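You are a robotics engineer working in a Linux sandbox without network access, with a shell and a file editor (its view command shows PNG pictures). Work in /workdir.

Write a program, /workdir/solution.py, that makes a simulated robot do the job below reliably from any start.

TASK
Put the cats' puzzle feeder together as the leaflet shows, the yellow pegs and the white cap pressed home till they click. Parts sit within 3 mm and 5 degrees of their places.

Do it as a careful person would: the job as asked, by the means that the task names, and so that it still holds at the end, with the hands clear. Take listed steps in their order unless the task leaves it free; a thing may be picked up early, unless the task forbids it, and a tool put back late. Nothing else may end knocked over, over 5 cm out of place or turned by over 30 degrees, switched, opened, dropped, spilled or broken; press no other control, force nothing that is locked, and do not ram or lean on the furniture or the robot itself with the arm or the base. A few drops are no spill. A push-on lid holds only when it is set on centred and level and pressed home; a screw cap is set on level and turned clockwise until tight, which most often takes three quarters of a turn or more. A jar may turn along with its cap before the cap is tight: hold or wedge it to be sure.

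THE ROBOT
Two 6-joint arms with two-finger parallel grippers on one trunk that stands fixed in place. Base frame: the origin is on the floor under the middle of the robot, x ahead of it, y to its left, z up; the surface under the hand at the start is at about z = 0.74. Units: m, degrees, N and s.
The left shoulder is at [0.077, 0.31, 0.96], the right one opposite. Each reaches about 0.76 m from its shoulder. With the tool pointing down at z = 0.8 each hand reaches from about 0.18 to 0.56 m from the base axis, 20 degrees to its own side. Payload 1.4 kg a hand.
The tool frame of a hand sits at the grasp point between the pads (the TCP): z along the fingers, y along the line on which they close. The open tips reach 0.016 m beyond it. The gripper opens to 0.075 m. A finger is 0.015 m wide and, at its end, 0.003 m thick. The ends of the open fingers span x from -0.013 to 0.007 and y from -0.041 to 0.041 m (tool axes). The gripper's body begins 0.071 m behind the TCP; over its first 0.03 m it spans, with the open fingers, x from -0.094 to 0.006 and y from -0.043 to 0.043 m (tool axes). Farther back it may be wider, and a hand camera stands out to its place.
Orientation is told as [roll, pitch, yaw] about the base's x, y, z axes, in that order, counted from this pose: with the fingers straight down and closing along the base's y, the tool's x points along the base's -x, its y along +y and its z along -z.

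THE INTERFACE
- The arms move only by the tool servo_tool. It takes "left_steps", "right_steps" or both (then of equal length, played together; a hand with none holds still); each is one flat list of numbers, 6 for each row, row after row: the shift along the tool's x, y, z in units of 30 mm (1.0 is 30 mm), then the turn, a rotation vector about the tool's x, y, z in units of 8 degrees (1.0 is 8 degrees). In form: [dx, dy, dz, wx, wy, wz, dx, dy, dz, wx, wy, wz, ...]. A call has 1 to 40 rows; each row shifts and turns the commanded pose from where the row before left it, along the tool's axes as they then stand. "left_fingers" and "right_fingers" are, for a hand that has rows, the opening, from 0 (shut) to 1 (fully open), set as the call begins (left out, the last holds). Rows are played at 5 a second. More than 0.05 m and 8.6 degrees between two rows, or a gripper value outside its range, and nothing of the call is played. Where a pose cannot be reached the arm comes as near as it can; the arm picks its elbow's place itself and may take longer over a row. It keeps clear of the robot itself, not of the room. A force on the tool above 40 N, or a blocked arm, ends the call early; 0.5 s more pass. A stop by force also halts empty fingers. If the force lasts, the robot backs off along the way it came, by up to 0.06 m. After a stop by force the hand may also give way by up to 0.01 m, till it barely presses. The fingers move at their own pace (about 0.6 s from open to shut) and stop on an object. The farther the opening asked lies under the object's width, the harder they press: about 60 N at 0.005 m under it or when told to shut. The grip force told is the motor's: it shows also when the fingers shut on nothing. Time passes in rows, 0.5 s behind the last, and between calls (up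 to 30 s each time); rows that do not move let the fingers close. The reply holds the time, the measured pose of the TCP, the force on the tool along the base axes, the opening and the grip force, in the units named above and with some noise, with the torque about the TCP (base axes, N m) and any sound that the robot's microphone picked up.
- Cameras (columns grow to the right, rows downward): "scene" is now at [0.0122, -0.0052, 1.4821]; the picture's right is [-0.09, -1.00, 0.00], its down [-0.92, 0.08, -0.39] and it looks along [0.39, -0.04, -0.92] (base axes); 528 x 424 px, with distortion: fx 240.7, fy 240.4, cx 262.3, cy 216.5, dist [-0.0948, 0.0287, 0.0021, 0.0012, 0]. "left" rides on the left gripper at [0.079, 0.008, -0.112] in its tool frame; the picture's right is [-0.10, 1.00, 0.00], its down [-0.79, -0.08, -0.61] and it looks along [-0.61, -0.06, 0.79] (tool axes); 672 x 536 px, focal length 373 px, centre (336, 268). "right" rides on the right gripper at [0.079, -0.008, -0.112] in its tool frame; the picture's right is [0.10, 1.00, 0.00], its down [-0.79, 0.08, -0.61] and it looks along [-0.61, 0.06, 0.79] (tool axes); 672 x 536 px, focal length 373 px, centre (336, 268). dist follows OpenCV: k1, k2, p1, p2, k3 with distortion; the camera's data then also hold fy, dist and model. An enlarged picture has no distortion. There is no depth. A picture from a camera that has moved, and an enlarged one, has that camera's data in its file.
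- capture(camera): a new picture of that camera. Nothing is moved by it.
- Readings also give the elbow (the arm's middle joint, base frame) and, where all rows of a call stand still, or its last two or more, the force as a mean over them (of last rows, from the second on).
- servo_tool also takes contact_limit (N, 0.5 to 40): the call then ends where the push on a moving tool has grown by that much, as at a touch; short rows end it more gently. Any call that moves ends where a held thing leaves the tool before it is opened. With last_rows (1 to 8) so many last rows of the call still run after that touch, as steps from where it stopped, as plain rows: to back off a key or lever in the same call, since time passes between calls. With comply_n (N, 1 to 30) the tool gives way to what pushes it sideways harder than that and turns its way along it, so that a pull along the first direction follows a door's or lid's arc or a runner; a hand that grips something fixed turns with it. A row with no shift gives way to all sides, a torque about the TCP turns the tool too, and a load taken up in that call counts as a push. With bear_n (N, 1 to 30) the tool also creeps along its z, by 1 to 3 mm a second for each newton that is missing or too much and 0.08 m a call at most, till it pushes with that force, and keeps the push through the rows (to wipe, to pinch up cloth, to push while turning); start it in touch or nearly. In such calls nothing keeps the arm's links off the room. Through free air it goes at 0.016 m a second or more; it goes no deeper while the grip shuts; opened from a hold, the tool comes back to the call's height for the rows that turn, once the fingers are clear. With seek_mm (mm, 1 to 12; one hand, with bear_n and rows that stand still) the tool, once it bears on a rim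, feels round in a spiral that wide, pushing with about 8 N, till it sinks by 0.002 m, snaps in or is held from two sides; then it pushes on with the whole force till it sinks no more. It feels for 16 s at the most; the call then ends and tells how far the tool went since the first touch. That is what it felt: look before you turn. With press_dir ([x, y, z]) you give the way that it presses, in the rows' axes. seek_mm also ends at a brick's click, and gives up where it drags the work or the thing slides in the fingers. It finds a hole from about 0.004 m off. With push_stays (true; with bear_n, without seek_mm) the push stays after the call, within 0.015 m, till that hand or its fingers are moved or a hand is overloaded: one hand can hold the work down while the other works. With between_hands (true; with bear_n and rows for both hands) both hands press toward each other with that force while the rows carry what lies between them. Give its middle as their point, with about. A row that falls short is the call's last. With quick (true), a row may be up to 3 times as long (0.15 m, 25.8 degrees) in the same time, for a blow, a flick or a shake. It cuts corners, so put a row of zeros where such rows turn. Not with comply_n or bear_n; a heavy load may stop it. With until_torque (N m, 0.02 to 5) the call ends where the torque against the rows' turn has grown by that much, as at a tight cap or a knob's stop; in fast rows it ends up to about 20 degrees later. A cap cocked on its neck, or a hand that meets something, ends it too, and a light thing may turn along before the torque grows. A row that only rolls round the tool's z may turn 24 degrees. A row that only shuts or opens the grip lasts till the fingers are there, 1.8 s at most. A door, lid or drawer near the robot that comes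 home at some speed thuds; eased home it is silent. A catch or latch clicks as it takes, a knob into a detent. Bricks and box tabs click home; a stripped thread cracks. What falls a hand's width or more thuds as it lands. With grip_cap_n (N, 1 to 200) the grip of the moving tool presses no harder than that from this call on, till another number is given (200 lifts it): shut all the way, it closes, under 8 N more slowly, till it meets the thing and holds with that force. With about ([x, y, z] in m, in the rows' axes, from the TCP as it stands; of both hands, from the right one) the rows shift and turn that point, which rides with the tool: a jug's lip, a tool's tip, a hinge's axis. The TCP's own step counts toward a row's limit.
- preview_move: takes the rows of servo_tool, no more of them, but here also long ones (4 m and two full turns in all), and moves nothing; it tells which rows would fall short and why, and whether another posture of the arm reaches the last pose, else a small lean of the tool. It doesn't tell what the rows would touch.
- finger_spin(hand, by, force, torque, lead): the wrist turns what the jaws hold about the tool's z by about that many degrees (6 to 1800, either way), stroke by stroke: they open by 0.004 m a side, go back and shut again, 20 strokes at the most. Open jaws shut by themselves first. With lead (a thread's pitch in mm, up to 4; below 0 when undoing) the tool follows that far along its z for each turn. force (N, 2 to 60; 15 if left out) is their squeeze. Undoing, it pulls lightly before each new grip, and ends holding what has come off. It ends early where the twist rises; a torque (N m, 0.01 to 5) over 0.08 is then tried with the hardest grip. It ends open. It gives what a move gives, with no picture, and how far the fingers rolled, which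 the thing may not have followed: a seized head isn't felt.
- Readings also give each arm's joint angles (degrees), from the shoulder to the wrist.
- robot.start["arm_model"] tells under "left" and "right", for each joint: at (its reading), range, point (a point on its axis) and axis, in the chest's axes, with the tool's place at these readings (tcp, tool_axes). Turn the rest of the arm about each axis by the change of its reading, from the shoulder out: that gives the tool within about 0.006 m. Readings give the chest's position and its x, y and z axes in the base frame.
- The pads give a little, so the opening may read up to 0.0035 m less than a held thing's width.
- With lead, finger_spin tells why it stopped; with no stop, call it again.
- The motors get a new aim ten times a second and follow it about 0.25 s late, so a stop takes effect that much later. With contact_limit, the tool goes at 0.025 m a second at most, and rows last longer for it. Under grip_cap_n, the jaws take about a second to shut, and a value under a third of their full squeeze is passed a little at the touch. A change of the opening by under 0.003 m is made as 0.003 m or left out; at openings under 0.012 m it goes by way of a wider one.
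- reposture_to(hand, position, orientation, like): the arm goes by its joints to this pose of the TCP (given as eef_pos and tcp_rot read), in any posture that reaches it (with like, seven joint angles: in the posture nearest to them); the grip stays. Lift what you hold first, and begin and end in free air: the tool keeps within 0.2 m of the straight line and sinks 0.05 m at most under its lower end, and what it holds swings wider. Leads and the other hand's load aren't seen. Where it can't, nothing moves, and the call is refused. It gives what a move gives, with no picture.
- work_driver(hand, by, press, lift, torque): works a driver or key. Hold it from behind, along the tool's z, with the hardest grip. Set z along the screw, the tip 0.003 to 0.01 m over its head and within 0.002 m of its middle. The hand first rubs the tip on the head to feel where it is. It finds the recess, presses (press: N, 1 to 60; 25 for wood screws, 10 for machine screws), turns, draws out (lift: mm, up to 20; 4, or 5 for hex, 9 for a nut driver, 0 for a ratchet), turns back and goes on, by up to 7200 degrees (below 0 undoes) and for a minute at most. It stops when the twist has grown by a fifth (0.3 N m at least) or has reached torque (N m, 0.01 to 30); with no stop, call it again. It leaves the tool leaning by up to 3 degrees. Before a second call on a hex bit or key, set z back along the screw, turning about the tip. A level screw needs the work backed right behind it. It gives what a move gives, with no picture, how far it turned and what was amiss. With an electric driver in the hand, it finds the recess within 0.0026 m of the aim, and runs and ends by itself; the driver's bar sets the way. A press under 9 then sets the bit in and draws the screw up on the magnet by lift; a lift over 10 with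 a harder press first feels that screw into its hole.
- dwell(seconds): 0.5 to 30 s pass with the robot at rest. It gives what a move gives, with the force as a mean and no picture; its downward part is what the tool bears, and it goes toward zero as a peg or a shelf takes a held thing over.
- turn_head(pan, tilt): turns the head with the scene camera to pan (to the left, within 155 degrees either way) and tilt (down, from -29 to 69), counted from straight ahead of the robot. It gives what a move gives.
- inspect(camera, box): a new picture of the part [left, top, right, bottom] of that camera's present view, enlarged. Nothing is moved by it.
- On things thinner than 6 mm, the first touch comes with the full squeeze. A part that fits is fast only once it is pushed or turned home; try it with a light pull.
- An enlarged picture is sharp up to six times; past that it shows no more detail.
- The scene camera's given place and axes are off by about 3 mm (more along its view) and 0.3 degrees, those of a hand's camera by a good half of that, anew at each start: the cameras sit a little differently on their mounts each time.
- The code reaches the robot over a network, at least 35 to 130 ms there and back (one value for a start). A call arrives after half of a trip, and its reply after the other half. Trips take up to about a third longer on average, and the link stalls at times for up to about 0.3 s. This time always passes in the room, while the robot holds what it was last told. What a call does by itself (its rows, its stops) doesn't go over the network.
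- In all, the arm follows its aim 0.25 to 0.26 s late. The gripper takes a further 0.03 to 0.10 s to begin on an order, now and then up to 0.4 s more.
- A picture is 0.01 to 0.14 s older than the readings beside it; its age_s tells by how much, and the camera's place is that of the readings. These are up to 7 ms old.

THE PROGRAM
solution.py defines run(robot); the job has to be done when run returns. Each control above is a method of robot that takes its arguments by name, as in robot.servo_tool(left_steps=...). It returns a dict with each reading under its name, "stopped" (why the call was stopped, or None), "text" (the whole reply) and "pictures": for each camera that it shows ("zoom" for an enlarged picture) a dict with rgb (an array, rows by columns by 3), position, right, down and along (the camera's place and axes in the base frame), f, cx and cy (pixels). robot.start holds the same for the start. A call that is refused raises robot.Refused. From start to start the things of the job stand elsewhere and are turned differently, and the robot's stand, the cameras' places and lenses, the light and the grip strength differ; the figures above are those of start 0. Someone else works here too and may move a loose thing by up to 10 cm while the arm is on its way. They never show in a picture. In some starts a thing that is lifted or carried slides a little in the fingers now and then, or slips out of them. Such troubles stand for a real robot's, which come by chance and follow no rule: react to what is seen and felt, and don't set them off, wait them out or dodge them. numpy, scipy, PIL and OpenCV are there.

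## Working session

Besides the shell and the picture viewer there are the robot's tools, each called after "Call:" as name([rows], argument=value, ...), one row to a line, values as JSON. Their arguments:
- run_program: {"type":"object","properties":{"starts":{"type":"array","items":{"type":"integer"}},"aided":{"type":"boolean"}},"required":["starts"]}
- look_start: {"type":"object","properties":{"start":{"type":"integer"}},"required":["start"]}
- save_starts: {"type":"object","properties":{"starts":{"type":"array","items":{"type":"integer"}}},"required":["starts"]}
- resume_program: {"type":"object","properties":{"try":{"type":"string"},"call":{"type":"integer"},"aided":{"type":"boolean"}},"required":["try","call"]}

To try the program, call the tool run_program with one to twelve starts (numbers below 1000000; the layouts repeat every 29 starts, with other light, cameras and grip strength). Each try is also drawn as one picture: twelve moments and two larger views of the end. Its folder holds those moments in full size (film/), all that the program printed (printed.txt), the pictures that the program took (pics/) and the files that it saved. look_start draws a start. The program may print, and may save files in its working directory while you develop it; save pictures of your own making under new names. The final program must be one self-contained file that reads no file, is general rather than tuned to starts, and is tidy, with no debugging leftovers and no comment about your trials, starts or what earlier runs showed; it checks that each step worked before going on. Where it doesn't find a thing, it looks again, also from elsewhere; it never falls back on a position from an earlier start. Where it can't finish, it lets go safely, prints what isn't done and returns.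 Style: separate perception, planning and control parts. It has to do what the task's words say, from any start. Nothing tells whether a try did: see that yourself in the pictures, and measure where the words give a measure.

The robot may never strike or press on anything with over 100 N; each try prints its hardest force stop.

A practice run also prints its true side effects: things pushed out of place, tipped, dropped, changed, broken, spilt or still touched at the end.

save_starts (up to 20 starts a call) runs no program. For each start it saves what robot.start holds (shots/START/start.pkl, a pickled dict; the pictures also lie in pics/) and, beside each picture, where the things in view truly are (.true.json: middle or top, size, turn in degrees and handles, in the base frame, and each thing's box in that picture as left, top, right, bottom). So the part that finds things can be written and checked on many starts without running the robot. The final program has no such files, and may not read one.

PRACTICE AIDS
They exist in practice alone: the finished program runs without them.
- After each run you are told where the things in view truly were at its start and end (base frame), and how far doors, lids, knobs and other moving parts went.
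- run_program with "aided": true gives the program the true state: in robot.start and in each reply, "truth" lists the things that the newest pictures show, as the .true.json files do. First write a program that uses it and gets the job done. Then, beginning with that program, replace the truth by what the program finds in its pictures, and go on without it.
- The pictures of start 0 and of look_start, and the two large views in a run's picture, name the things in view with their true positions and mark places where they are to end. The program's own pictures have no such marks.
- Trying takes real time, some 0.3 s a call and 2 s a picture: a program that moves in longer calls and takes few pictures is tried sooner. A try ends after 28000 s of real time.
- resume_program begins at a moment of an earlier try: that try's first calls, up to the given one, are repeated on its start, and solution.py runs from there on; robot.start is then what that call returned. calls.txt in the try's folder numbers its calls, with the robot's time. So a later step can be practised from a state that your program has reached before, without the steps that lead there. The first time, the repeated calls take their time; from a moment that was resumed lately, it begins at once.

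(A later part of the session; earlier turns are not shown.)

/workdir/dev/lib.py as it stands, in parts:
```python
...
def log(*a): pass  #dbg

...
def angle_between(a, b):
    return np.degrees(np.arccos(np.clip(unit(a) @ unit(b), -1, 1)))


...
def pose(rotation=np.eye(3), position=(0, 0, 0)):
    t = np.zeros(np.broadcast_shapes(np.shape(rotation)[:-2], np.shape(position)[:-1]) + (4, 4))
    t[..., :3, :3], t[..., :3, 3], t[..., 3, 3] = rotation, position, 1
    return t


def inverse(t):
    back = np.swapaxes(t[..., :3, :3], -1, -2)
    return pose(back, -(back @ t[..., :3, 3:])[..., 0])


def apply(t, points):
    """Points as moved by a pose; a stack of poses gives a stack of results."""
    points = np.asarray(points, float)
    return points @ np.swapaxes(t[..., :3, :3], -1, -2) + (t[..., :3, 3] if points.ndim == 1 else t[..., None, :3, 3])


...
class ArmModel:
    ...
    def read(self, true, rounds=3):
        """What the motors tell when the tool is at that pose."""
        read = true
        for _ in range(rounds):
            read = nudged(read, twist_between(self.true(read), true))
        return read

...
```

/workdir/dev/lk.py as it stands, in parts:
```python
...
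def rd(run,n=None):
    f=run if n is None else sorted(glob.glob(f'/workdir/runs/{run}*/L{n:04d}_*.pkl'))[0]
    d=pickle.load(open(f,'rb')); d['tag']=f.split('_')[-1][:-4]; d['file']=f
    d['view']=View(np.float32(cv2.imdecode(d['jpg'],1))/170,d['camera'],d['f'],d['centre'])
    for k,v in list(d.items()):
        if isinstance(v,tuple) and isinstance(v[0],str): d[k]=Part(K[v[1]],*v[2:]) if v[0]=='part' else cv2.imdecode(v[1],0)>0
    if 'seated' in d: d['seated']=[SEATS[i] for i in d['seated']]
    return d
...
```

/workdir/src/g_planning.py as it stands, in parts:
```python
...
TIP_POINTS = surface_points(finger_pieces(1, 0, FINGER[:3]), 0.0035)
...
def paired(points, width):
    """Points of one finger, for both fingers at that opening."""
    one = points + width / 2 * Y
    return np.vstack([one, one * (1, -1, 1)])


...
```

Call:
run_program(starts=[2001,2004,2005,2006,2007,2008,2009,2010,2012,2015,2022,2024])

```text
start 2001: the program ran to its end; ended at 807 s after 741 calls; force stops 0; side effects: none; picture: runs/041_start2001/film.png
truly, at the start (base frame, m): puzzle board middle [0.49, -0.049, 0.773], turned -135.0 degrees; treat cup middle [0.461, 0.209, 0.764], turned -170.0 degrees; cup lid middle [0.286, 0.275, 0.754], turned -71.0 degrees; treat cup middle [0.443, 0.411, 0.758], turned 97.0 degrees; cup lid middle [0.53, 0.317, 0.76], turned -90.0 degrees; treat cup middle [0.561, 0.416, 0.758], turned 158.0 degrees; cup lid middle [0.55, 0.248, 0.76], turned -10.0 degrees; paw tunnel middle [0.61, -0.42, 0.777], turned -90.0 degrees; paddle spinner middle [0.48, -0.457, 0.76], turned -135.0 degrees; puzzle peg middle [0.348, -0.347, 0.747], turned -165.0 degrees; puzzle peg middle [0.662, -0.327, 0.752], turned -74.0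 degrees; puzzle peg middle [0.555, -0.393, 0.754], turned 95.0 degrees; puzzle peg middle [0.66, -0.359, 0.753], turned 56.0 degrees; axle cap middle [0.363, -0.426, 0.749], turned -146.0 degrees; spinner board middle [0.53, -0.385, 0.75], turned -90.0 degrees; cup board middle [0.53, 0.275, 0.743], turned -90.0 degrees
truly, at the end (base frame, m): puzzle board middle [0.369, -0.021, 0.773], turned -176.0 degrees; treat cup middle [0.284, -0.083, 0.77], turned 150.0 degrees; cup lid middle [0.284, -0.082, 0.795], turned -88.0 degrees; treat cup middle [0.373, -0.077, 0.77], turned 29.0 degrees; cup lid middle [0.373, -0.076, 0.795], turned -140.0 degrees; treat cup middle [0.464, -0.07, 0.77], turned 97.0 degrees; cup lid middle [0.463, -0.07, 0.795], turned -29.0 degrees; paw tunnel middle [0.466, 0.033, 0.784], turned 4.0 degrees; paddle spinner middle [0.268, 0.018, 0.78], turned -41.0 degrees; puzzle peg middle [0.396, 0.003, 0.783], turned 173.0 degrees; puzzle peg middle [0.34, 0.051, 0.783], turned -129.0 degrees; puzzle peg middle [0.344, -0.001, 0.783], turned -39.0 degrees; puzzle peg middle [0.392, 0.055, 0.783], turned 151.0 degrees; axle cap middle [0.268, 0.018, 0.805], turned -39.0 degrees
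The feeder is put together.

start 2004: the program ran to its end; ended at 875 s after 738 calls; force stops 0; side effects: none; picture: runs/041_start2004/film.png
truly, at the start (base frame, m): puzzle board middle [0.434, 0.001, 0.773], turned -66.0 degrees; treat cup middle [0.457, 0.268, 0.764], turned -33.0 degrees; cup lid middle [0.349, 0.322, 0.754], turned 110.0 degrees; treat cup middle [0.53, 0.285, 0.764], turned -90.0 degrees; cup lid middle [0.501, 0.362, 0.76], turned 71.0 degrees; treat cup middle [0.613, 0.285, 0.764], turned -90.0 degrees; cup lid middle [0.6, 0.411, 0.759], turned 24.0 degrees; paw tunnel middle [0.614, -0.417, 0.773], turned -82.0 degrees; paddle spinner middle [0.485, -0.405, 0.76], turned -172.0 degrees; puzzle peg middle [0.388, -0.25, 0.747], turned -156.0 degrees; puzzle peg middle [0.5, -0.283, 0.777], turned 0.0 degrees; puzzle peg middle [0.558, -0.392, 0.753], turned 153.0 degrees; puzzle peg middle [0.579, -0.308, 0.753], turned 80.0 degrees; axle cap middle [0.283, -0.367, 0.749], turned 23.0 degrees; spinner board middle [0.53, -0.335, 0.75], turned -90.0 degrees; cup board middle [0.53, 0.325, 0.743], turned -90.0 degrees
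truly, at the end (base frame, m): puzzle board middle [0.404, 0.01, 0.773], turned -49.0 degrees; treat cup middle [0.445, 0.046, 0.77], turned -65.0 degrees; cup lid middle [0.444, 0.046, 0.795], turned 83.0 degrees; treat cup middle [0.386, 0.113, 0.77], turned -110.0 degrees; cup lid middle [0.505, -0.021, 0.795], turned 9.0 degrees; treat cup middle [0.506, -0.022, 0.77], turned -135.0 degrees; cup lid middle [0.386, 0.112, 0.795], turned -99.0 degrees; paw tunnel middle [0.302, 0.054, 0.784], turned -50.0 degrees; paddle spinner middle [0.434, -0.094, 0.78], turned -93.0 degrees; puzzle peg middle [0.369, 0.016, 0.783], turned -126.0 degrees; puzzle peg middle [0.404, -0.023, 0.783], turned 48.0 degrees; puzzle peg middle [0.365, -0.057, 0.783], turned -75.0 degrees; puzzle peg middle [0.33, -0.018, 0.783], turned 132.0 degrees; axle cap middle [0.435, -0.094, 0.805], turned 108.0 degrees
Setback: the peg slipped out
Setback: the peg has moved
Setback: the fingers have landed on something beside the peg
Setback: the right hand doesn't see the peg where it was
The feeder is put together.

start 2005: the program ran to its end; ended at 854 s after 773 calls; force stops 0; side effects: none; picture: runs/041_start2005/film.png
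truly, at the start (base frame, m): puzzle board middle [0.508, 0.083, 0.773], turned -52.0 degrees; treat cup middle [0.247, 0.261, 0.758], turned 166.0 degrees; cup lid middle [0.4, 0.384, 0.76], turned -166.0 degrees; treat cup middle [0.532, 0.345, 0.764], turned -53.0 degrees; cup lid middle [0.532, 0.465, 0.758], turned -35.0 degrees; treat cup middle [0.613, 0.335, 0.764], turned -90.0 degrees; cup lid middle [0.634, 0.44, 0.76], turned 141.0 degrees; paw tunnel middle [0.564, -0.151, 0.768], turned 176.0 degrees; paddle spinner middle [0.515, -0.32, 0.76], turned -45.0 degrees; puzzle peg middle [0.348, -0.232, 0.748], turned 155.0 degrees; puzzle peg middle [0.689, -0.31, 0.747], turned -177.0 degrees; puzzle peg middle [0.424, -0.434, 0.748], turned -96.0 degrees; puzzle peg middle [0.66, -0.256, 0.752], turned 46.0 degrees; axle cap middle [0.306, -0.323, 0.749], turned -24.0 degrees; spinner board middle [0.53, -0.285, 0.75], turned -90.0 degrees; cup board middle [0.53, 0.375, 0.743], turned -90.0 degrees
truly, at the end (base frame, m): puzzle board middle [0.428, 0.061, 0.773], turned -31.0 degrees; treat cup middle [0.38, 0.155, 0.77], turned 117.0 degrees; cup lid middle [0.455, 0.11, 0.795], turned 85.0 degrees; treat cup middle [0.533, 0.062, 0.77], turned -75.0 degrees; cup lid middle [0.532, 0.063, 0.795], turned -135.0 degrees; treat cup middle [0.456, 0.109, 0.77], turned -68.0 degrees; cup lid middle [0.379, 0.155, 0.795], turned 140.0 degrees; paw tunnel middle [0.316, 0.072, 0.784], turned 149.0 degrees; paddle spinner middle [0.488, -0.03, 0.78], turned 14.0 degrees; puzzle peg middle [0.437, 0.03, 0.783], turned -47.0 degrees; puzzle peg middle [0.392, 0.057, 0.783], turned 6.0 degrees; puzzle peg middle [0.41, -0.015, 0.783], turned 123.0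 degrees; puzzle peg middle [0.365, 0.013, 0.783], turned 34.0 degrees; axle cap middle [0.487, -0.029, 0.805], turned 123.0 degrees
Setback: the left hand doesn't see the peg where it was
The feeder is put together.

start 2006: the program ran to its end; ended at 897 s after 738 calls; force stops 0; side effects: none; picture: runs/041_start2006/film.png
truly, at the start (base frame, m): puzzle board middle [0.536, 0.019, 0.773], turned -99.0 degrees; treat cup middle [0.32, 0.299, 0.758], turned 16.0 degrees; cup lid middle [0.329, 0.385, 0.754], turned -2.0 degrees; treat cup middle [0.525, 0.517, 0.758], turned 157.0 degrees; cup lid middle [0.531, 0.376, 0.76], turned 165.0 degrees; treat cup middle [0.613, 0.335, 0.764], turned -90.0 degrees; cup lid middle [0.624, 0.508, 0.754], turned -123.0 degrees; paw tunnel middle [0.648, -0.384, 0.767], turned -174.0 degrees; paddle spinner middle [0.515, -0.32, 0.76], turned -45.0 degrees; puzzle peg middle [0.382, -0.211, 0.749], turned -87.0 degrees; puzzle peg middle [0.585, -0.209, 0.753], turned -86.0 degrees; puzzle peg middle [0.526, -0.16, 0.748], turned -75.0 degrees; puzzle peg middle [0.394, -0.354, 0.751], turned -128.0 degrees; axle cap middle [0.292, -0.307, 0.749], turned -160.0 degrees; spinner board middle [0.53, -0.285, 0.75], turned -90.0 degrees; cup board middle [0.53, 0.375, 0.743], turned -90.0 degrees
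truly, at the end (base frame, m): puzzle board middle [0.354, -0.007, 0.773], turned -179.0 degrees; treat cup middle [0.356, -0.063, 0.77], turned -33.0 degrees; cup lid middle [0.356, -0.064, 0.795], turned -76.0 degrees; treat cup middle [0.266, -0.065, 0.77], turned 10.0 degrees; cup lid middle [0.447, -0.06, 0.795], turned 147.0 degrees; treat cup middle [0.446, -0.06, 0.77], turned -98.0 degrees; cup lid middle [0.267, -0.065, 0.795], turned 55.0 degrees; paw tunnel middle [0.452, 0.042, 0.784], turned 1.0 degrees; paddle spinner middle [0.254, 0.036, 0.78], turned 46.0 degrees; puzzle peg middle [0.381, 0.015, 0.783], turned -163.0 degrees; puzzle peg middle [0.328, 0.066, 0.783], turned -75.0 degrees; puzzle peg middle [0.329, 0.014, 0.783], turned 102.0 degrees; puzzle peg middle [0.38, 0.067, 0.783], turned -25.0 degrees; axle cap middle [0.255, 0.037, 0.805], turned -44.0 degrees
The feeder is put together.

start 2007: the program ran to its end; ended at 850 s after 706 calls; force stops 0; side effects: none; picture: runs/041_start2007/film.png
truly, at the start (base frame, m): puzzle board middle [0.517, 0.111, 0.773], turned 165.0 degrees; treat cup middle [0.276, 0.286, 0.758], turned -146.0 degrees; cup lid middle [0.33, 0.476, 0.754], turned 58.0 degrees; treat cup middle [0.48, 0.357, 0.764], turned 67.0 degrees; cup lid middle [0.485, 0.45, 0.76], turned 138.0 degrees; treat cup middle [0.551, 0.338, 0.764], turned -98.0 degrees; cup lid middle [0.565, 0.462, 0.76], turned -84.0 degrees; paw tunnel middle [0.61, -0.32, 0.777], turned -90.0 degrees; paddle spinner middle [0.526, -0.34, 0.76], turned -171.0 degrees; puzzle peg middle [0.422, -0.197, 0.753], turned 37.0 degrees; puzzle peg middle [0.516, -0.206, 0.753], turned -86.0 degrees; puzzle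 peg middle [0.527, -0.27, 0.753], turned -126.0 degrees; puzzle peg middle [0.641, -0.404, 0.747], turned -81.0 degrees; axle cap middle [0.435, -0.32, 0.755], turned 0.0 degrees; cup board middle [0.474, 0.389, 0.743], turned -98.0 degrees; spinner board middle [0.53, -0.285, 0.75], turned -90.0 degrees
truly, at the end (base frame, m): puzzle board middle [0.329, 0.012, 0.773], turned 93.0 degrees; treat cup middle [0.27, 0.099, 0.77], turned -133.0 degrees; cup lid middle [0.273, 0.01, 0.795], turned -25.0 degrees; treat cup middle [0.279, -0.081, 0.77], turned -7.0 degrees; cup lid middle [0.279, -0.081, 0.795], turned 54.0 degrees; treat cup middle [0.274, 0.009, 0.77], turned -176.0 degrees; cup lid middle [0.269, 0.099, 0.795], turned 106.0 degrees; paw tunnel middle [0.382, -0.085, 0.784], turned -87.0 degrees; paddle spinner middle [0.37, 0.112, 0.78], turned -42.0 degrees; puzzle peg middle [0.405, -0.012, 0.783], turned -44.0 degrees; puzzle peg middle [0.35, 0.037, 0.783], turned -81.0 degrees; puzzle peg middle [0.402, 0.04, 0.783], turned -18.0 degrees; puzzle peg middle [0.353, -0.015, 0.783], turned 28.0 degrees; axle cap middle [0.37, 0.112, 0.805], turned 111.0 degrees; cup board middle [0.474, 0.389, 0.743], turned -98.0 degrees
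Setback: the left hand doesn't see the cup where it was
The feeder is put together.

start 2008: the program ran to its end; ended at 743 s after 650 calls; force stops 0; side effects: none; picture: runs/041_start2008/film.png
truly, at the start (base frame, m): puzzle board middle [0.445, -0.057, 0.773], turned 98.0 degrees; treat cup middle [0.464, 0.19, 0.763], turned 66.0 degrees; cup lid middle [0.311, 0.385, 0.754], turned -152.0 degrees; treat cup middle [0.468, 0.3, 0.764], turned 86.0 degrees; cup lid middle [0.585, 0.401, 0.754], turned -103.0 degrees; treat cup middle [0.617, 0.249, 0.764], turned 159.0 degrees; cup lid middle [0.506, 0.424, 0.754], turned 106.0 degrees; paw tunnel middle [0.62, -0.424, 0.777], turned -86.0 degrees; paddle spinner middle [0.526, -0.431, 0.76], turned -41.0 degrees; puzzle peg middle [0.34, -0.381, 0.747], turned 137.0 degrees; puzzle peg middle [0.505, -0.345, 0.777], turned 4.0 degrees; puzzle peg middle [0.658, -0.487, 0.747], turned -88.0 degrees; puzzle peg middle [0.641, -0.364, 0.753], turned 98.0 degrees; axle cap middle [0.394, -0.407, 0.749], turned -132.0 degrees; spinner board middle [0.538, -0.395, 0.75], turned -86.0 degrees; cup board middle [0.53, 0.275, 0.743], turned -90.0 degrees
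truly, at the end (base frame, m): puzzle board middle [0.357, -0.021, 0.773], turned 106.0 degrees; treat cup middle [0.279, 0.051, 0.77], turned 74.0 degrees; cup lid middle [0.279, 0.052, 0.795], turned 124.0 degrees; treat cup middle [0.328, -0.122, 0.77], turned 44.0 degrees; cup lid middle [0.329, -0.121, 0.795], turned -155.0 degrees; treat cup middle [0.304, -0.035, 0.77], turned 31.0 degrees; cup lid middle [0.305, -0.034, 0.795], turned 25.0 degrees; paw tunnel middle [0.43, -0.105, 0.784], turned -74.0 degrees; paddle spinner middle [0.375, 0.085, 0.78], turned -30.0 degrees; puzzle peg middle [0.386, -0.043, 0.783], turned 29.0 degrees; puzzle peg middle [0.436, -0.029, 0.783], turned 55.0 degrees; puzzle peg middle [0.422, 0.022, 0.783], turned -61.0 degrees; puzzle peg middle [0.372, 0.008, 0.783], turned -166.0 degrees; axle cap middle [0.375, 0.085, 0.805], turned -14.0 degrees
Setback: the right hand doesn't see the board where it was
The feeder is put together.

start 2009: the program ran to its end; ended at 735 s after 662 calls; force stops 0; side effects: none; picture: runs/041_start2009/film.png
truly, at the start (base frame, m): puzzle board middle [0.448, -0.028, 0.773], turned -64.0 degrees; treat cup middle [0.455, 0.322, 0.764], turned -72.0 degrees; cup lid middle [0.329, 0.362, 0.754], turned -18.0 degrees; treat cup middle [0.471, 0.472, 0.758], turned 55.0 degrees; cup lid middle [0.54, 0.336, 0.76], turned -75.0 degrees; treat cup middle [0.618, 0.328, 0.764], turned 154.0 degrees; cup lid middle [0.626, 0.42, 0.758], turned 166.0 degrees; paw tunnel middle [0.61, -0.37, 0.777], turned -90.0 degrees; paddle spinner middle [0.518, -0.382, 0.76], turned 20.0 degrees; puzzle peg middle [0.446, -0.332, 0.753], turned 126.0 degrees; puzzle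 peg middle [0.625, -0.204, 0.748], turned -102.0 degrees; puzzle peg middle [0.575, -0.314, 0.753], turned -110.0 degrees; puzzle peg middle [0.581, -0.223, 0.748], turned -116.0 degrees; axle cap middle [0.435, -0.37, 0.755], turned 0.0 degrees; spinner board middle [0.53, -0.335, 0.75], turned -90.0 degrees; cup board middle [0.53, 0.325, 0.743], turned -90.0 degrees
truly, at the end (base frame, m): puzzle board middle [0.418, 0.021, 0.773], turned -42.0 degrees; treat cup middle [0.455, 0.062, 0.77], turned -110.0 degrees; cup lid middle [0.522, 0.001, 0.795], turned -64.0 degrees; treat cup middle [0.388, 0.123, 0.77], turned 11.0 degrees; cup lid middle [0.455, 0.062, 0.795], turned -113.0 degrees; treat cup middle [0.523, 0.001, 0.77], turned 142.0 degrees; cup lid middle [0.387, 0.124, 0.795], turned 178.0 degrees; paw tunnel middle [0.312, 0.052, 0.784], turned -42.0 degrees; paddle spinner middle [0.46, -0.079, 0.78], turned 93.0 degrees; puzzle peg middle [0.386, -0.05, 0.783], turned -37.0 degrees; puzzle peg middle [0.348, -0.015, 0.783], turned -6.0 degrees; puzzle peg middle [0.383, 0.023, 0.783], turned 46.0 degrees; puzzle peg middle [0.421, -0.012, 0.783], turned -152.0 degrees; axle cap middle [0.46, -0.079, 0.805], turned 56.0 degrees
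Setback: the right fingers shut to 0.0000 m instead of 0.0160 m
The feeder is put together.

start 2010: the program ran to its end; ended at 828 s after 682 calls; force stops 0; side effects: none; picture: runs/041_start2010/film.png
truly, at the start (base frame, m): puzzle board middle [0.435, -0.048, 0.773], turned 99.0 degrees; treat cup middle [0.432, 0.226, 0.764], turned -87.0 degrees; cup lid middle [0.441, 0.391, 0.754], turned -82.0 degrees; treat cup middle [0.529, 0.409, 0.758], turned -98.0 degrees; cup lid middle [0.507, 0.254, 0.76], turned -135.0 degrees; treat cup middle [0.598, 0.234, 0.764], turned -87.0 degrees; cup lid middle [0.594, 0.316, 0.76], turned -87.0 degrees; paw tunnel middle [0.702, -0.389, 0.768], turned 99.0 degrees; paddle spinner middle [0.521, -0.468, 0.76], turned 169.0 degrees; puzzle peg middle [0.39, -0.334, 0.747], turned 179.0 degrees; puzzle peg middle [0.678, -0.454, 0.749], turned -83.0 degrees; puzzle peg middle [0.554, -0.39, 0.753], turned -36.0 degrees; puzzle peg middle [0.664, -0.326, 0.752], turned 61.0 degrees; axle cap middle [0.435, -0.42, 0.755], turned 0.0 degrees; spinner board middle [0.53, -0.385, 0.75], turned -90.0 degrees; cup board middle [0.513, 0.27, 0.743], turned -87.0 degrees
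truly, at the end (base frame, m): puzzle board middle [0.358, -0.027, 0.773], turned 104.0 degrees; treat cup middle [0.327, -0.128, 0.77], turned -159.0 degrees; cup lid middle [0.305, -0.039, 0.795], turned -157.0 degrees; treat cup middle [0.305, -0.039, 0.77], turned -171.0 degrees; cup lid middle [0.327, -0.127, 0.795], turned 179.0 degrees; treat cup middle [0.282, 0.048, 0.77], turned -161.0 degrees; cup lid middle [0.281, 0.048, 0.795], turned -174.0 degrees; paw tunnel middle [0.429, -0.113, 0.784], turned 103.0 degrees; paddle spinner middle [0.379, 0.079, 0.78], turned -121.0 degrees; puzzle peg middle [0.386, -0.049, 0.783], turned -125.0 degrees; puzzle peg middle [0.424, 0.014, 0.783], turned -8.0 degrees; puzzle peg middle [0.437, -0.036, 0.783], turned 12.0 degrees; puzzle peg middle [0.374, 0.002, 0.783], turned 91.0 degrees; axle cap middle [0.379, 0.079, 0.805], turned 132.0 degrees
Setback: the right fingers shut to 0.0000 m instead of 0.0160 m
The feeder is put together.

start 2012: the program ran to its end; ended at 1012 s after 865 calls; force stops 4, the hardest at 41 N; side effects: none; picture: runs/041_start2012/film.png
truly, at the start (base frame, m): puzzle board middle [0.599, -0.142, 0.773], turned -70.0 degrees; treat cup middle [0.468, 0.132, 0.762], turned -161.0 degrees; cup lid middle [0.466, 0.255, 0.76], turned -124.0 degrees; treat cup middle [0.58, 0.185, 0.764], turned -90.0 degrees; cup lid middle [0.58, 0.267, 0.76], turned -90.0 degrees; treat cup middle [0.663, 0.185, 0.764], turned -90.0 degrees; cup lid middle [0.676, 0.318, 0.758], turned -47.0 degrees; paw tunnel middle [0.697, -0.53, 0.767], turned -146.0 degrees; paddle spinner middle [0.565, -0.47, 0.76], turned -45.0 degrees; puzzle peg middle [0.41, -0.389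, 0.747], turned 166.0 degrees; puzzle peg middle [0.466, -0.531, 0.752], turned -158.0 degrees; puzzle peg middle [0.577, -0.357, 0.753], turned -96.0 degrees; puzzle peg middle [0.528, -0.322, 0.748], turned 110.0 degrees; axle cap middle [0.485, -0.47, 0.755], turned 0.0 degrees; spinner board middle [0.58, -0.435, 0.75], turned -90.0 degrees; cup board middle [0.58, 0.225, 0.743], turned -90.0 degrees
truly, at the end (base frame, m): puzzle board middle [0.342, -0.058, 0.773], turned -88.0 degrees; treat cup middle [0.402, -0.146, 0.77], turned -105.0 degrees; cup lid middle [0.401, -0.145, 0.795], turned 180.0 degrees; treat cup middle [0.398, -0.056, 0.77], turned -128.0 degrees; cup lid middle [0.397, -0.056, 0.795], turned -143.0 degrees; treat cup middle [0.394, 0.034, 0.77], turned -27.0 degrees; cup lid middle [0.393, 0.033, 0.795], turned -137.0 degrees; paw tunnel middle [0.289, 0.04, 0.784], turned -88.0 degrees; paddle spinner middle [0.301, -0.157, 0.78], turned 47.0 degrees; puzzle peg middle [0.269, -0.085, 0.783], turned -112.0 degrees; puzzle peg middle [0.319, -0.031, 0.783], turned -32.0 degrees; puzzle peg middle [0.267, -0.033, 0.783], turned -165.0 degrees; puzzle peg middle [0.321, -0.083, 0.783], turned 98.0 degrees; axle cap middle [0.3, -0.158, 0.805], turned 74.0 degrees
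The feeder is put together.

start 2015: the program ran to its end; ended at 886 s after 753 calls; force stops 0; side effects: none; picture: runs/041_start2015/film.png
truly, at the start (base frame, m): puzzle board middle [0.499, 0.04, 0.773], turned -24.0 degrees; treat cup middle [0.267, 0.262, 0.758], turned 126.0 degrees; cup lid middle [0.387, 0.492, 0.754], turned 3.0 degrees; treat cup middle [0.603, 0.418, 0.764], turned 96.0 degrees; cup lid middle [0.453, 0.423, 0.76], turned -179.0 degrees; cup lid middle [0.51, 0.515, 0.754], turned -55.0 degrees; paw tunnel middle [0.61, -0.325, 0.777], turned -90.0 degrees; paddle spinner middle [0.509, -0.368, 0.76], turned -125.0 degrees; puzzle peg middle [0.413, -0.253, 0.753], turned -3.0 degrees; puzzle peg middle [0.515, -0.208, 0.753], turned 96.0 degrees; puzzle peg middle [0.422, -0.341, 0.753], turned 67.0 degrees; puzzle peg middle [0.613, -0.276, 0.754], turned -113.0 degrees; axle cap middle [0.368, -0.328, 0.749], turned 68.0 degrees; spinner board middle [0.53, -0.289, 0.75], turned -90.0 degrees; cup board middle [0.536, 0.361, 0.743], turned -86.0 degrees
truly, at the end (base frame, m): puzzle board middle [0.394, 0.034, 0.773], turned -6.0 degrees; treat cup middle [0.399, 0.09, 0.77], turned 121.0 degrees; cup lid middle [0.311, 0.099, 0.795], turned -71.0 degrees; treat cup middle [0.489, 0.08, 0.77], turned 62.0 degrees; cup lid middle [0.488, 0.079, 0.795], turned 159.0 degrees; treat cup middle [0.311, 0.098, 0.77], turned 5.0 degrees; cup lid middle [0.398, 0.091, 0.795], turned -116.0 degrees; paw tunnel middle [0.29, -0.004, 0.784], turned -6.0 degrees; paddle spinner middle [0.487, -0.022, 0.78], turned -141.0 degrees; puzzle peg middle [0.359, -0.037, 0.783], turned -60.0 degrees; puzzle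 peg middle [0.416, 0.01, 0.783], turned -23.0 degrees; puzzle peg middle [0.411, -0.042, 0.783], turned -40.0 degrees; puzzle peg middle [0.364, 0.015, 0.783], turned -130.0 degrees; axle cap middle [0.487, -0.021, 0.805], turned 64.0 degrees
Setback: the left arm was stopped: stopped in row 19 (left hand): the held thing left the tool; the commanded pose is now the measured one
The feeder is put together.

start 2022: the program ran to its end; ended at 989 s after 807 calls; force stops 0; side effects: none; picture: runs/041_start2022/film.png
truly, at the start (base frame, m): puzzle board middle [0.513, -0.135, 0.773], turned 33.0 degrees; treat cup middle [0.457, 0.111, 0.764], turned 150.0 degrees; cup lid middle [0.325, 0.248, 0.754], turned -156.0 degrees; treat cup middle [0.47, 0.324, 0.758], turned 167.0 degrees; cup lid middle [0.584, 0.325, 0.754], turned 173.0 degrees; treat cup middle [0.615, 0.129, 0.764], turned -92.0 degrees; cup lid middle [0.539, 0.191, 0.76], turned -121.0 degrees; paw tunnel middle [0.671, -0.572, 0.771], turned 45.0 degrees; paddle spinner middle [0.508, -0.533, 0.76], turned -49.0 degrees; puzzle peg middle [0.38, -0.396, 0.747], turned -68.0 degrees; puzzle peg middle [0.645, -0.474, 0.753], turned 106.0 degrees; puzzle peg middle [0.607, -0.403, 0.747], turned 60.0 degrees; puzzle peg middle [0.645, -0.427, 0.753], turned -158.0 degrees; axle cap middle [0.429, -0.527, 0.755], turned -4.0 degrees; spinner board middle [0.526, -0.499, 0.75], turned -94.0 degrees; cup board middle [0.533, 0.171, 0.743], turned -92.0 degrees
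truly, at the end (base frame, m): puzzle board middle [0.368, -0.049, 0.773], turned -4.0 degrees; treat cup middle [0.461, -0.001, 0.77], turned 147.0 degrees; cup lid middle [0.37, 0.007, 0.795], turned 171.0 degrees; treat cup middle [0.371, 0.007, 0.77], turned 123.0 degrees; cup lid middle [0.28, 0.013, 0.795], turned 104.0 degrees; treat cup middle [0.281, 0.013, 0.77], turned -170.0 degrees; cup lid middle [0.46, 0.0, 0.795], turned -145.0 degrees; paw tunnel middle [0.264, -0.089, 0.784], turned 175.0 degrees; paddle spinner middle [0.461, -0.103, 0.78], turned -50.0 degrees; puzzle peg middle [0.386, -0.125, 0.783], turned -50.0 degrees; puzzle peg middle [0.338, -0.068, 0.783], turned -71.0 degrees; puzzle peg middle [0.334, -0.121, 0.783], turned 28.0 degrees; puzzle peg middle [0.39, -0.073, 0.783], turned -79.0 degrees; axle cap middle [0.462, -0.103, 0.805], turned 62.0 degrees
The feeder is put together.

start 2024: the program ran to its end; ended at 869 s after 715 calls; force stops 1, the hardest at 40 N; side effects: none; picture: runs/041_start2024/film.png
truly, at the start (base frame, m): puzzle board middle [0.473, -0.167, 0.773], turned 158.0 degrees; treat cup middle [0.464, 0.237, 0.764], turned 26.0 degrees; cup lid middle [0.306, 0.317, 0.754], turned 139.0 degrees; treat cup middle [0.539, 0.267, 0.764], turned 20.0 degrees; cup lid middle [0.462, 0.35, 0.754], turned -130.0 degrees; treat cup middle [0.574, 0.356, 0.758], turned -164.0 degrees; cup lid middle [0.618, 0.221, 0.76], turned -58.0 degrees; paw tunnel middle [0.61, -0.47, 0.777], turned -90.0 degrees; paddle spinner middle [0.5, -0.456, 0.76], turned -81.0 degrees; puzzle peg middle [0.416, -0.361, 0.754], turned -51.0 degrees; puzzle peg middle [0.395, -0.499, 0.752], turned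 -106.0 degrees; puzzle peg middle [0.619, -0.355, 0.753], turned -97.0 degrees; puzzle peg middle [0.609, -0.416, 0.753], turned -108.0 degrees; axle cap middle [0.29, -0.449, 0.749], turned -31.0 degrees; cup board middle [0.53, 0.225, 0.743], turned -90.0 degrees; spinner board middle [0.53, -0.435, 0.75], turned -90.0 degrees
truly, at the end (base frame, m): puzzle board middle [0.344, -0.055, 0.773], turned 105.0 degrees; treat cup middle [0.266, 0.017, 0.77], turned -50.0 degrees; cup lid middle [0.291, -0.069, 0.795], turned 69.0 degrees; treat cup middle [0.291, -0.069, 0.77], turned -37.0 degrees; cup lid middle [0.266, 0.018, 0.795], turned 179.0 degrees; treat cup middle [0.314, -0.157, 0.77], turned 83.0 degrees; cup lid middle [0.313, -0.157, 0.795], turned -161.0 degrees; paw tunnel middle [0.416, -0.139, 0.784], turned -75.0 degrees; paddle spinner middle [0.362, 0.052, 0.78], turned -30.0 degrees; puzzle peg middle [0.372, -0.076, 0.783], turned 172.0 degrees; puzzle peg middle [0.422, -0.063, 0.783], turned -50.0 degrees; puzzle peg middle [0.408, -0.012, 0.783], turned 165.0 degrees; puzzle peg middle [0.358, -0.026, 0.783], turned 180.0 degrees; axle cap middle [0.362, 0.052, 0.805], turned 75.0 degrees
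Setback: the right arm was stopped: stopped in row 16 (right hand): the held thing left the tool; the commanded pose is now the measured one
Setback: the right fingers shut to 0.0000 m instead of 0.0160 m
The feeder is put together.
```

```bash
cd /workdir; cp -r src src_bak_041; cp solution.py solution_041.py; grep -B3 -A2 "passed its limit" runs/041_start2012/log.txt runs/041_start2024/log.txt -h | grep -v "   ! " | cut -c1-130; for k in cup lid tunnel peg spinner cap; do echo -n "$k: "; for d in runs/041_*; do echo -n "$(grep -c "landed $k" $d/log.txt) "; done; echo; done; grep -h "True \[" runs/041_*/log.txt | grep -E "ff|shove" | awk '{print $2,($2=="ff")?$3:""}' | sort | uniq -c
```

```text
518   depth 10.29
519   ff 15.17 False [-0.8 1.9 -2.1 | 0.2 0.2 -0.1] [-1, 2, 15]
520   ff 21.67 False [-1.9 1.5 -3.1 | 0.6 0.2 -0.2] [-2, 2, 22]
521 SETBACK the left arm was stopped: stopped in row 2 (left hand): the force on the tool passed its limit at 40 N (the readings a
522   eased z 68.25
522   after True [0.4 1.1 -4.0 | -0.1 0.2 0.0] [1, -1, -1] r 0.46
--
592   depth 10.81
593   ff 15.17 False [0.0 2.7 -2.2 | 0.2 0.2 -0.1] [0, 0, 16]
594   ff 21.67 False [0.2 3.1 -2.8 | 0.5 0.3 0.0] [0, -2, 21]
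595 SETBACK the left arm was stopped: stopped in row 2 (left hand): the force on the tool passed its limit at 40 N (the readings a
596   eased z 67.13
596   after True [0.3 1.7 -4.0 | -0.2 -0.0 -0.1] [-1, 2, -1] r 0.43
--
781   ff 21.67 False [0.2 0.8 -4.7 | 0.4 0.3 -0.1] [1, 0, 21]
782   ff 26.00 False [-0.5 0.8 -5.3 | 0.4 0.4 -0.1] [1, 0, 25]
783   shove False [-2.6 -1.0 -9.1 | -0.1 1.0 -0.1] [-2, -1, 31]
784 SETBACK the right arm was stopped: stopped in row 2 (right hand): the force on the tool passed its limit at 41 N (the readings
785   eased z 82.45
785   after False [1.4 -0.4 1.2 | -0.1 -0.0 -0.2] [0, 0, 1] r 0.28
--
822   ff 21.67 False [0.4 0.9 -4.7 | 0.4 0.2 0.1] [2, 0, 22]
823   ff 26.00 False [0.3 0.2 -4.9 | 0.3 0.4 0.2] [1, 1, 24]
824   shove False [-2.9 -0.9 -9.2 | -0.3 1.0 -0.2] [1, -1, 32]
825 SETBACK the right arm was stopped: stopped in row 2 (right hand): the force on the tool passed its limit at 40 N (the readings
826   eased z 82.15
826   after False [1.5 -0.5 1.0 | -0.2 0.1 -0.1] [0, 0, 2] r 0.28
--
564   ff 15.17 False [0.1 1.2 -3.4 | 0.4 0.4 0.0] [3, -3, 14]
565   ff 21.67 False [-0.9 1.4 -5.5 | 0.4 0.2 -0.3] [1, -2, 22]
566   ff 26.00 False [-2.5 2.3 -7.8 | 0.6 0.4 -0.4] [1, -4, 24]
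567 SETBACK the left arm was stopped: stopped in row 2 (left hand): the force on the tool passed its limit at 40 N (the readings a
568   eased z 66.42
568   after True [0.3 1.0 -3.9 | 0.2 -0.3 -0.3] [1, -3, -2] r 0.46
cup: 9 3 3 3 3 3 3 3 4 3 3 4 
lid: 3 4 3 3 3 3 3 3 3 4 3 3 
tunnel: 1 1 1 1 1 1 1 1 1 1 1 1 
peg: 4 4 6 4 5 5 4 4 5 5 4 4 
spinner: 1 1 1 1 1 1 1 1 1 1 1 1 
cap: 1 1 1 1 1 1 1 1 5 1 1 1 
      1 ff 11.67
     15 ff 16.67
     14 ff 20.00
      7 ff 21.67
     16 ff 26.00
      3 shove 
```

```bash
cd /workdir; awk '$1>=762' runs/041_start2012/log.txt | grep -vE "eased|    go |   ! |held cap" | cut -c1-135
```

```text
763 ONWARD Seating -0.14 right r0.28 tilt2 spin25 lean-1 m46 el118 [293.4 -153.0 818.3]
766   part spinner [1.7 0.5 -0.6] turn 0.19 score 0.72
769   part spinner [-0.2 -0.8 -0.7] turn 0.50 score 0.73
772   press 4 3 False z 80.20
774   part spinner [-0.6 1.7 -0.5] turn 0.67 score 0.72
774 landed cap foot-entry [-1.2 -1.9 -5.8] miss [-2.5 -5.0 0.0] tilt 0.67
775   ff 11.67 False [0.9 -0.3 -2.4 | 0.3 0.1 -0.0] [1, 1, 14]
776   ff 16.67 False [0.6 0.4 -3.0 | 0.4 0.2 -0.0] [0, 0, 19]
777   ff 20.00 False [1.1 0.1 -3.4 | 0.2 0.6 -0.1] [1, 0, 21]
778   after False [2.1 -1.1 1.6 | -0.2 0.4 -0.0] [1, 1, 0] r 0.28
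779   depth 4.67
780   ff 15.17 False [0.6 0.3 -4.0 | 0.4 0.2 -0.1] [1, 0, 15]
781   ff 21.67 False [0.2 0.8 -4.7 | 0.4 0.3 -0.1] [1, 0, 21]
782   ff 26.00 False [-0.5 0.8 -5.3 | 0.4 0.4 -0.1] [1, 0, 25]
783   shove False [-2.6 -1.0 -9.1 | -0.1 1.0 -0.1] [-2, -1, 31]
784 SETBACK the right arm was stopped: stopped in row 2 (right hand): the force on the tool passed its limit at 41 N (the readings are 
785   after False [1.4 -0.4 1.2 | -0.1 -0.0 -0.2] [0, 0, 1] r 0.28
786   depth 3.87
790   part spinner [0.5 -1.6 1.2] turn 0.63 score 0.70
793   part spinner [-0.1 0.3 -0.4] turn 0.69 score 0.71
796   press 4 3 False z 88.41
798   part spinner [-0.2 0.6 -0.8] turn 0.79 score 0.73
798 landed cap foot-entry [1.4 0.6 2.3] miss [2.5 1.4 0.0] tilt 0.19
799   ff 11.67 False [0.4 0.2 -1.2 | -0.1 0.2 0.0] [0, 0, 14]
800   ff 16.67 False [0.5 0.0 -1.7 | -0.0 0.1 -0.2] [1, 1, 19]
801   ff 20.00 False [0.8 0.0 -2.0 | -0.1 0.2 -0.1] [1, 2, 23]
802   after False [-0.6 -1.0 1.6 | -0.3 0.5 -0.1] [0, 0, 2] r 0.28
803   depth -3.36
807   part spinner [0.0 0.1 0.9] turn 0.17 score 0.71
810   part spinner [-0.0 0.1 -0.7] turn 0.52 score 0.74
813   press 4 3 False z 80.08
815   part spinner [-0.4 0.8 -0.0] turn 0.59 score 0.71
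815 landed cap foot-entry [-1.4 -1.9 -5.6] miss [-2.7 -4.8 0.0] tilt 0.85
816   ff 11.67 False [0.6 0.1 -2.4 | 0.3 0.2 0.2] [1, 0, 14]
817   ff 16.67 False [0.9 -0.1 -3.3 | 0.5 0.2 0.2] [1, 0, 19]
818   ff 20.00 False [1.0 -0.3 -3.7 | 0.2 0.5 0.1] [-1, 0, 20]
819   after False [1.7 -0.7 0.9 | -0.1 0.4 0.2] [0, 0, 2] r 0.28
820   depth 4.85
821   ff 15.17 False [0.7 0.6 -4.0 | 0.3 0.2 0.0] [0, -1, 16]
822   ff 21.67 False [0.4 0.9 -4.7 | 0.4 0.2 0.1] [2, 0, 22]
823   ff 26.00 False [0.3 0.2 -4.9 | 0.3 0.4 0.2] [1, 1, 24]
824   shove False [-2.9 -0.9 -9.2 | -0.3 1.0 -0.2] [1, -1, 32]
825 SETBACK the right arm was stopped: stopped in row 2 (right hand): the force on the tool passed its limit at 40 N (the readings are 
826   after False [1.5 -0.5 1.0 | -0.2 0.1 -0.1] [0, 0, 2] r 0.28
827   depth 3.95
831   part spinner [0.5 -0.9 0.7] turn 0.25 score 0.69
834   part spinner [-0.2 -0.5 -0.5] turn 0.54 score 0.71
837   press 4 3 False z 88.27
839   part spinner [0.3 0.2 -0.6] turn 0.78 score 0.76
839 landed cap foot-entry [0.1 2.5 2.4] miss [0.7 3.7 0.0] tilt 0.02
843   part spinner [-0.0 -0.8 1.7] turn 0.85 score 0.76
846   part spinner [-0.1 0.3 -0.9] turn 0.71 score 0.74
849   press 4 3 False z 80.12
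851   part spinner [0.0 0.5 -0.3] turn 0.60 score 0.71
851 landed cap foot-entry [-1.6 -1.4 -6.1] miss [-4.3 -3.8 0.0] tilt 0.69
852   ff 11.67 False [0.4 0.2 -1.8 | 0.3 0.0 0.2] [1, 1, 13]
853   ff 16.67 True [0.3 0.1 -3.0 | 0.4 0.1 0.2] [1, -1, 17]
854   after True [0.5 -0.0 -1.4 | 0.3 0.0 0.2] [-1, 0, 2] r 0.28
855   let go z 78.66
865 SURVEY real 1412 cpu 145 sim 1011 [337.6 -53.1] -87.67 seated 13 loose 0 trays 4
865 END real 1412 cpu 145 sim 1011
```

```bash
cd /workdir; grep -E "landed cup|PICK cup|SETB" runs/041_start2001/log.txt | cut -c1-150
```

```text
79 PICK cup [560.1 413.5 757.9] t 0.53 merit -0.03 left r0.51 tilt20 spin2 lean1 m25 el71 (0, 0, 8, 0, 9, 0, 8, 20, 0) w46+14 scoop0
100 landed cup foot-entry [1.0 0.3 -13.7] miss [-8.3 11.3 0.0] tilt 0.72
118 PICK cup [442.3 408.8 757.7] t 0.44 merit -0.00 left r0.40 tilt10 spin-3 lean-0 m39 el99 (0, 0, 8, 0, 9, 0, 8, 10, 0) w46+14 scoop0
139 landed cup foot-entry [0.8 0.7 -3.8] miss [-0.6 3.3 0.0] tilt 0.61
155 landed cup foot-entry [0.3 -0.8 -4.0] miss [-1.3 2.0 0.0] tilt 0.29
171 landed cup foot-entry [2.8 -3.5 -0.6] miss [2.5 -3.1 0.0] tilt 0.66
184 landed cup foot-entry [0.3 -0.6 -3.9] miss [-1.3 2.1 0.0] tilt 0.06
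200 landed cup foot-entry [0.1 -0.7 -3.9] miss [-1.4 1.9 0.0] tilt 0.11
216 landed cup foot-entry [2.1 -3.9 -0.7] miss [1.9 -3.4 0.0] tilt 0.63
229 landed cup foot-entry [0.5 -0.7 -13.9] miss [-5.0 8.7 0.0] tilt 0.15
247 PICK cup [460.6 206.8 764.0] t 0.93 merit -0.00 left r0.41 tilt10 spin-6 lean-0 m36 el94 (0, 0, 8, 0, 9, 0, 8, 10, 0) w46+14 scoop0
268 landed cup foot-entry [0.3 -0.2 -13.7] miss [-4.3 9.6 0.0] tilt 0.41
```

```bash
cd /workdir; cat > dev/k2.py <<'EOF'
from lk import *
for run in sorted(glob.glob('/workdir/runs/040_*')+glob.glob('/workdir/runs/041_*')):
    L=open(run+'/log.txt').read().split('\n')
    for i,l in enumerate(L):
        if 'landed cap' not in l: continue
        n=int(l.split()[0]); h=rd(glob.glob(f'{run}/L{n-1:04d}_held.pkl')[0])
        tips=apply(inverse(h['seen'].pose)@h['tool'],paired(TIP_POINTS,.018))
        res='?'
        for m in L[i+1:i+25]:
            if 'landed' in m or 'SURVEY' in m: break
            if 'True' in m: res=' '.join(m.split()[1:3]);break
        if res!='?' or '2012' in run: print(run[-11:],n,res,'lowest tip above cap bottom %.1f'%(tips[:,2].min()*1000+9),'held',np.round((inverse(h['tool'])@h['seen'].pose)[:3,3]*1000,1),'tilt %.0f'%angle_between(h['tool'][:3,2],-h['seen'].pose[:3,2]))
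EOF
cd dev; python3 k2.py; python3 lk.py 041_start2012 773 779 850 s=.7; sed -n '/^def cap_grips\|^def grips_of\|^GRIPS/,/^$/p' ../src/g_planning.py | head -50; grep -n "CAP" ../src/g_planning.py
```

```text
040_start18 818 ff 26.00 lowest tip above cap bottom 6.9 held [-0.9  0.1 15. ] tilt 18
0_start2003 701 ff 20.00 lowest tip above cap bottom 5.2 held [-1.2  0.1 13.6] tilt 23
040_start21 1123 ff 16.67 lowest tip above cap bottom 6.5 held [-0.4  0.1 14.3] tilt 17
040_start23 723 ff 26.00 lowest tip above cap bottom 5.3 held [-4.1  0.1 14. ] tilt 15
1_start2001 727 ff 16.67 lowest tip above cap bottom 7.5 held [-1.7  0.2 15.6] tilt 16
1_start2004 723 ff 20.00 lowest tip above cap bottom 6.4 held [ 0.1  0.1 14. ] tilt 16
1_start2005 752 ff 26.00 lowest tip above cap bottom 5.2 held [ 0.1  0.2 13.3] tilt 25
1_start2006 723 ff 20.00 lowest tip above cap bottom 6.5 held [ 0.3  0.1 13.2] tilt 1
1_start2007 691 ff 20.00 lowest tip above cap bottom 4.8 held [ 1.3  0.2 12.2] tilt 27
1_start2008 636 ff 16.67 lowest tip above cap bottom 5.7 held [-0.2  0.1 14. ] tilt 27
1_start2009 647 ff 20.00 lowest tip above cap bottom 6.6 held [-0.8  0.3 14.4] tilt 16
1_start2010 662 ff 21.67 lowest tip above cap bottom 5.8 held [-0.9  0.2 14.4] tilt 26
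1_start2012 774 ? lowest tip above cap bottom 6.1 held [-0.2 -0.  12.7] tilt 1
1_start2012 798 ? lowest tip above cap bottom 6.3 held [-0.4 -0.  12.9] tilt 1
1_start2012 815 ? lowest tip above cap bottom 6.1 held [-0.3 -0.1 12.7] tilt 1
1_start2012 839 ? lowest tip above cap bottom 6.4 held [-0.5 -0.  13. ] tilt 1
1_start2012 851 ff 16.67 lowest tip above cap bottom 6.4 held [-0.5 -0.  13. ] tilt 0
1_start2015 739 ff 16.67 lowest tip above cap bottom 4.7 held [-1.5  0.2 13.4] tilt 26
1_start2022 787 ff 26.00 lowest tip above cap bottom 6.7 held [-2.   0.2 15. ] tilt 17
1_start2024 700 ff 20.00 lowest tip above cap bottom 7.5 held [ 0.5  0.1 14.9] tilt 15
GRIPS = {
    CUP: grip_table(grips_at((0, 0, 8), 46, [8], seats=True)),
    LID: grip_table(grips_at((0, 0, 7), 15, [9], seats=True) + grips_at((0, 0, -6), 48, [10], merit=-0.8, gives=True)),
    TUNNEL: grip_table(tunnel_grips()),
    PEG: grip_table(grips_at((0, 0, 17), 15, [10, 13], seats=True)
                    + grips_at((0, 0, 6), 15.5, [10, 13], step=5, merit=-0.1)
                    + grips_at((0, 0, -9), 16, [10, 13], step=5, gives=True)
                    + grips_at((0, 0, -3), 16, [10, 13], merit=-0.15, gives=True)
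                    + grips_at((0, 0, -25), 9, [10, 12], merit=-1.2, gives=True)
                    + [grip for z in (-9, 6, 17) for grip in grips_at((0, 0, z), 15.5, [15.5], spins=STEEP, merit=-0.2)]
                    + [grip for end in (Z, -Z) for grip in grips_at((0, 0, 0), 58, [11], end, [0], step=5, merit=-0.5)
                       + grips_at((0, 0, 0), 58, [13], end, [0], step=2, merit=-0.7)]),
    SPINNER: grip_table(grips_at((0, 0, 9), 22, [8, 11], period=90, seats=True)
                        + grips_at((28, 0, -5), 4, [10], spins=range(0, 360, 90), period=90, merit=-0.5, gives=True)),
    CAP: grip_table(grips_at((0, 0, 4), 18, [11, 13], seats=True) + grips_at((0, 0, 0), 18, [9, 12], merit=-0.1)
                    + grips_at((0, 0, -3), 18, [9, 12], merit=-0.1)),
}
SKINS = {kind: KDTree(kind.skin) for kind in KINDS}

219:    CAP: grip_table(grips_at((0, 0, 4), 18, [11, 13], seats=True) + grips_at((0, 0, 0), 18, [9, 12], merit=-0.1)
226:         PEG: [(X, 35, 0)], SPINNER: [(Z, 35, 0), (X, 25, 1)], CAP: [(Z, 24, 0), (X, 24, 1)]}
497:        if best.merit < -self.handover_cost and self.kind not in (CUP, CAP):
539:           SPINNER: ("right", 0.51), CAP: ("right", 0.51)}
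```

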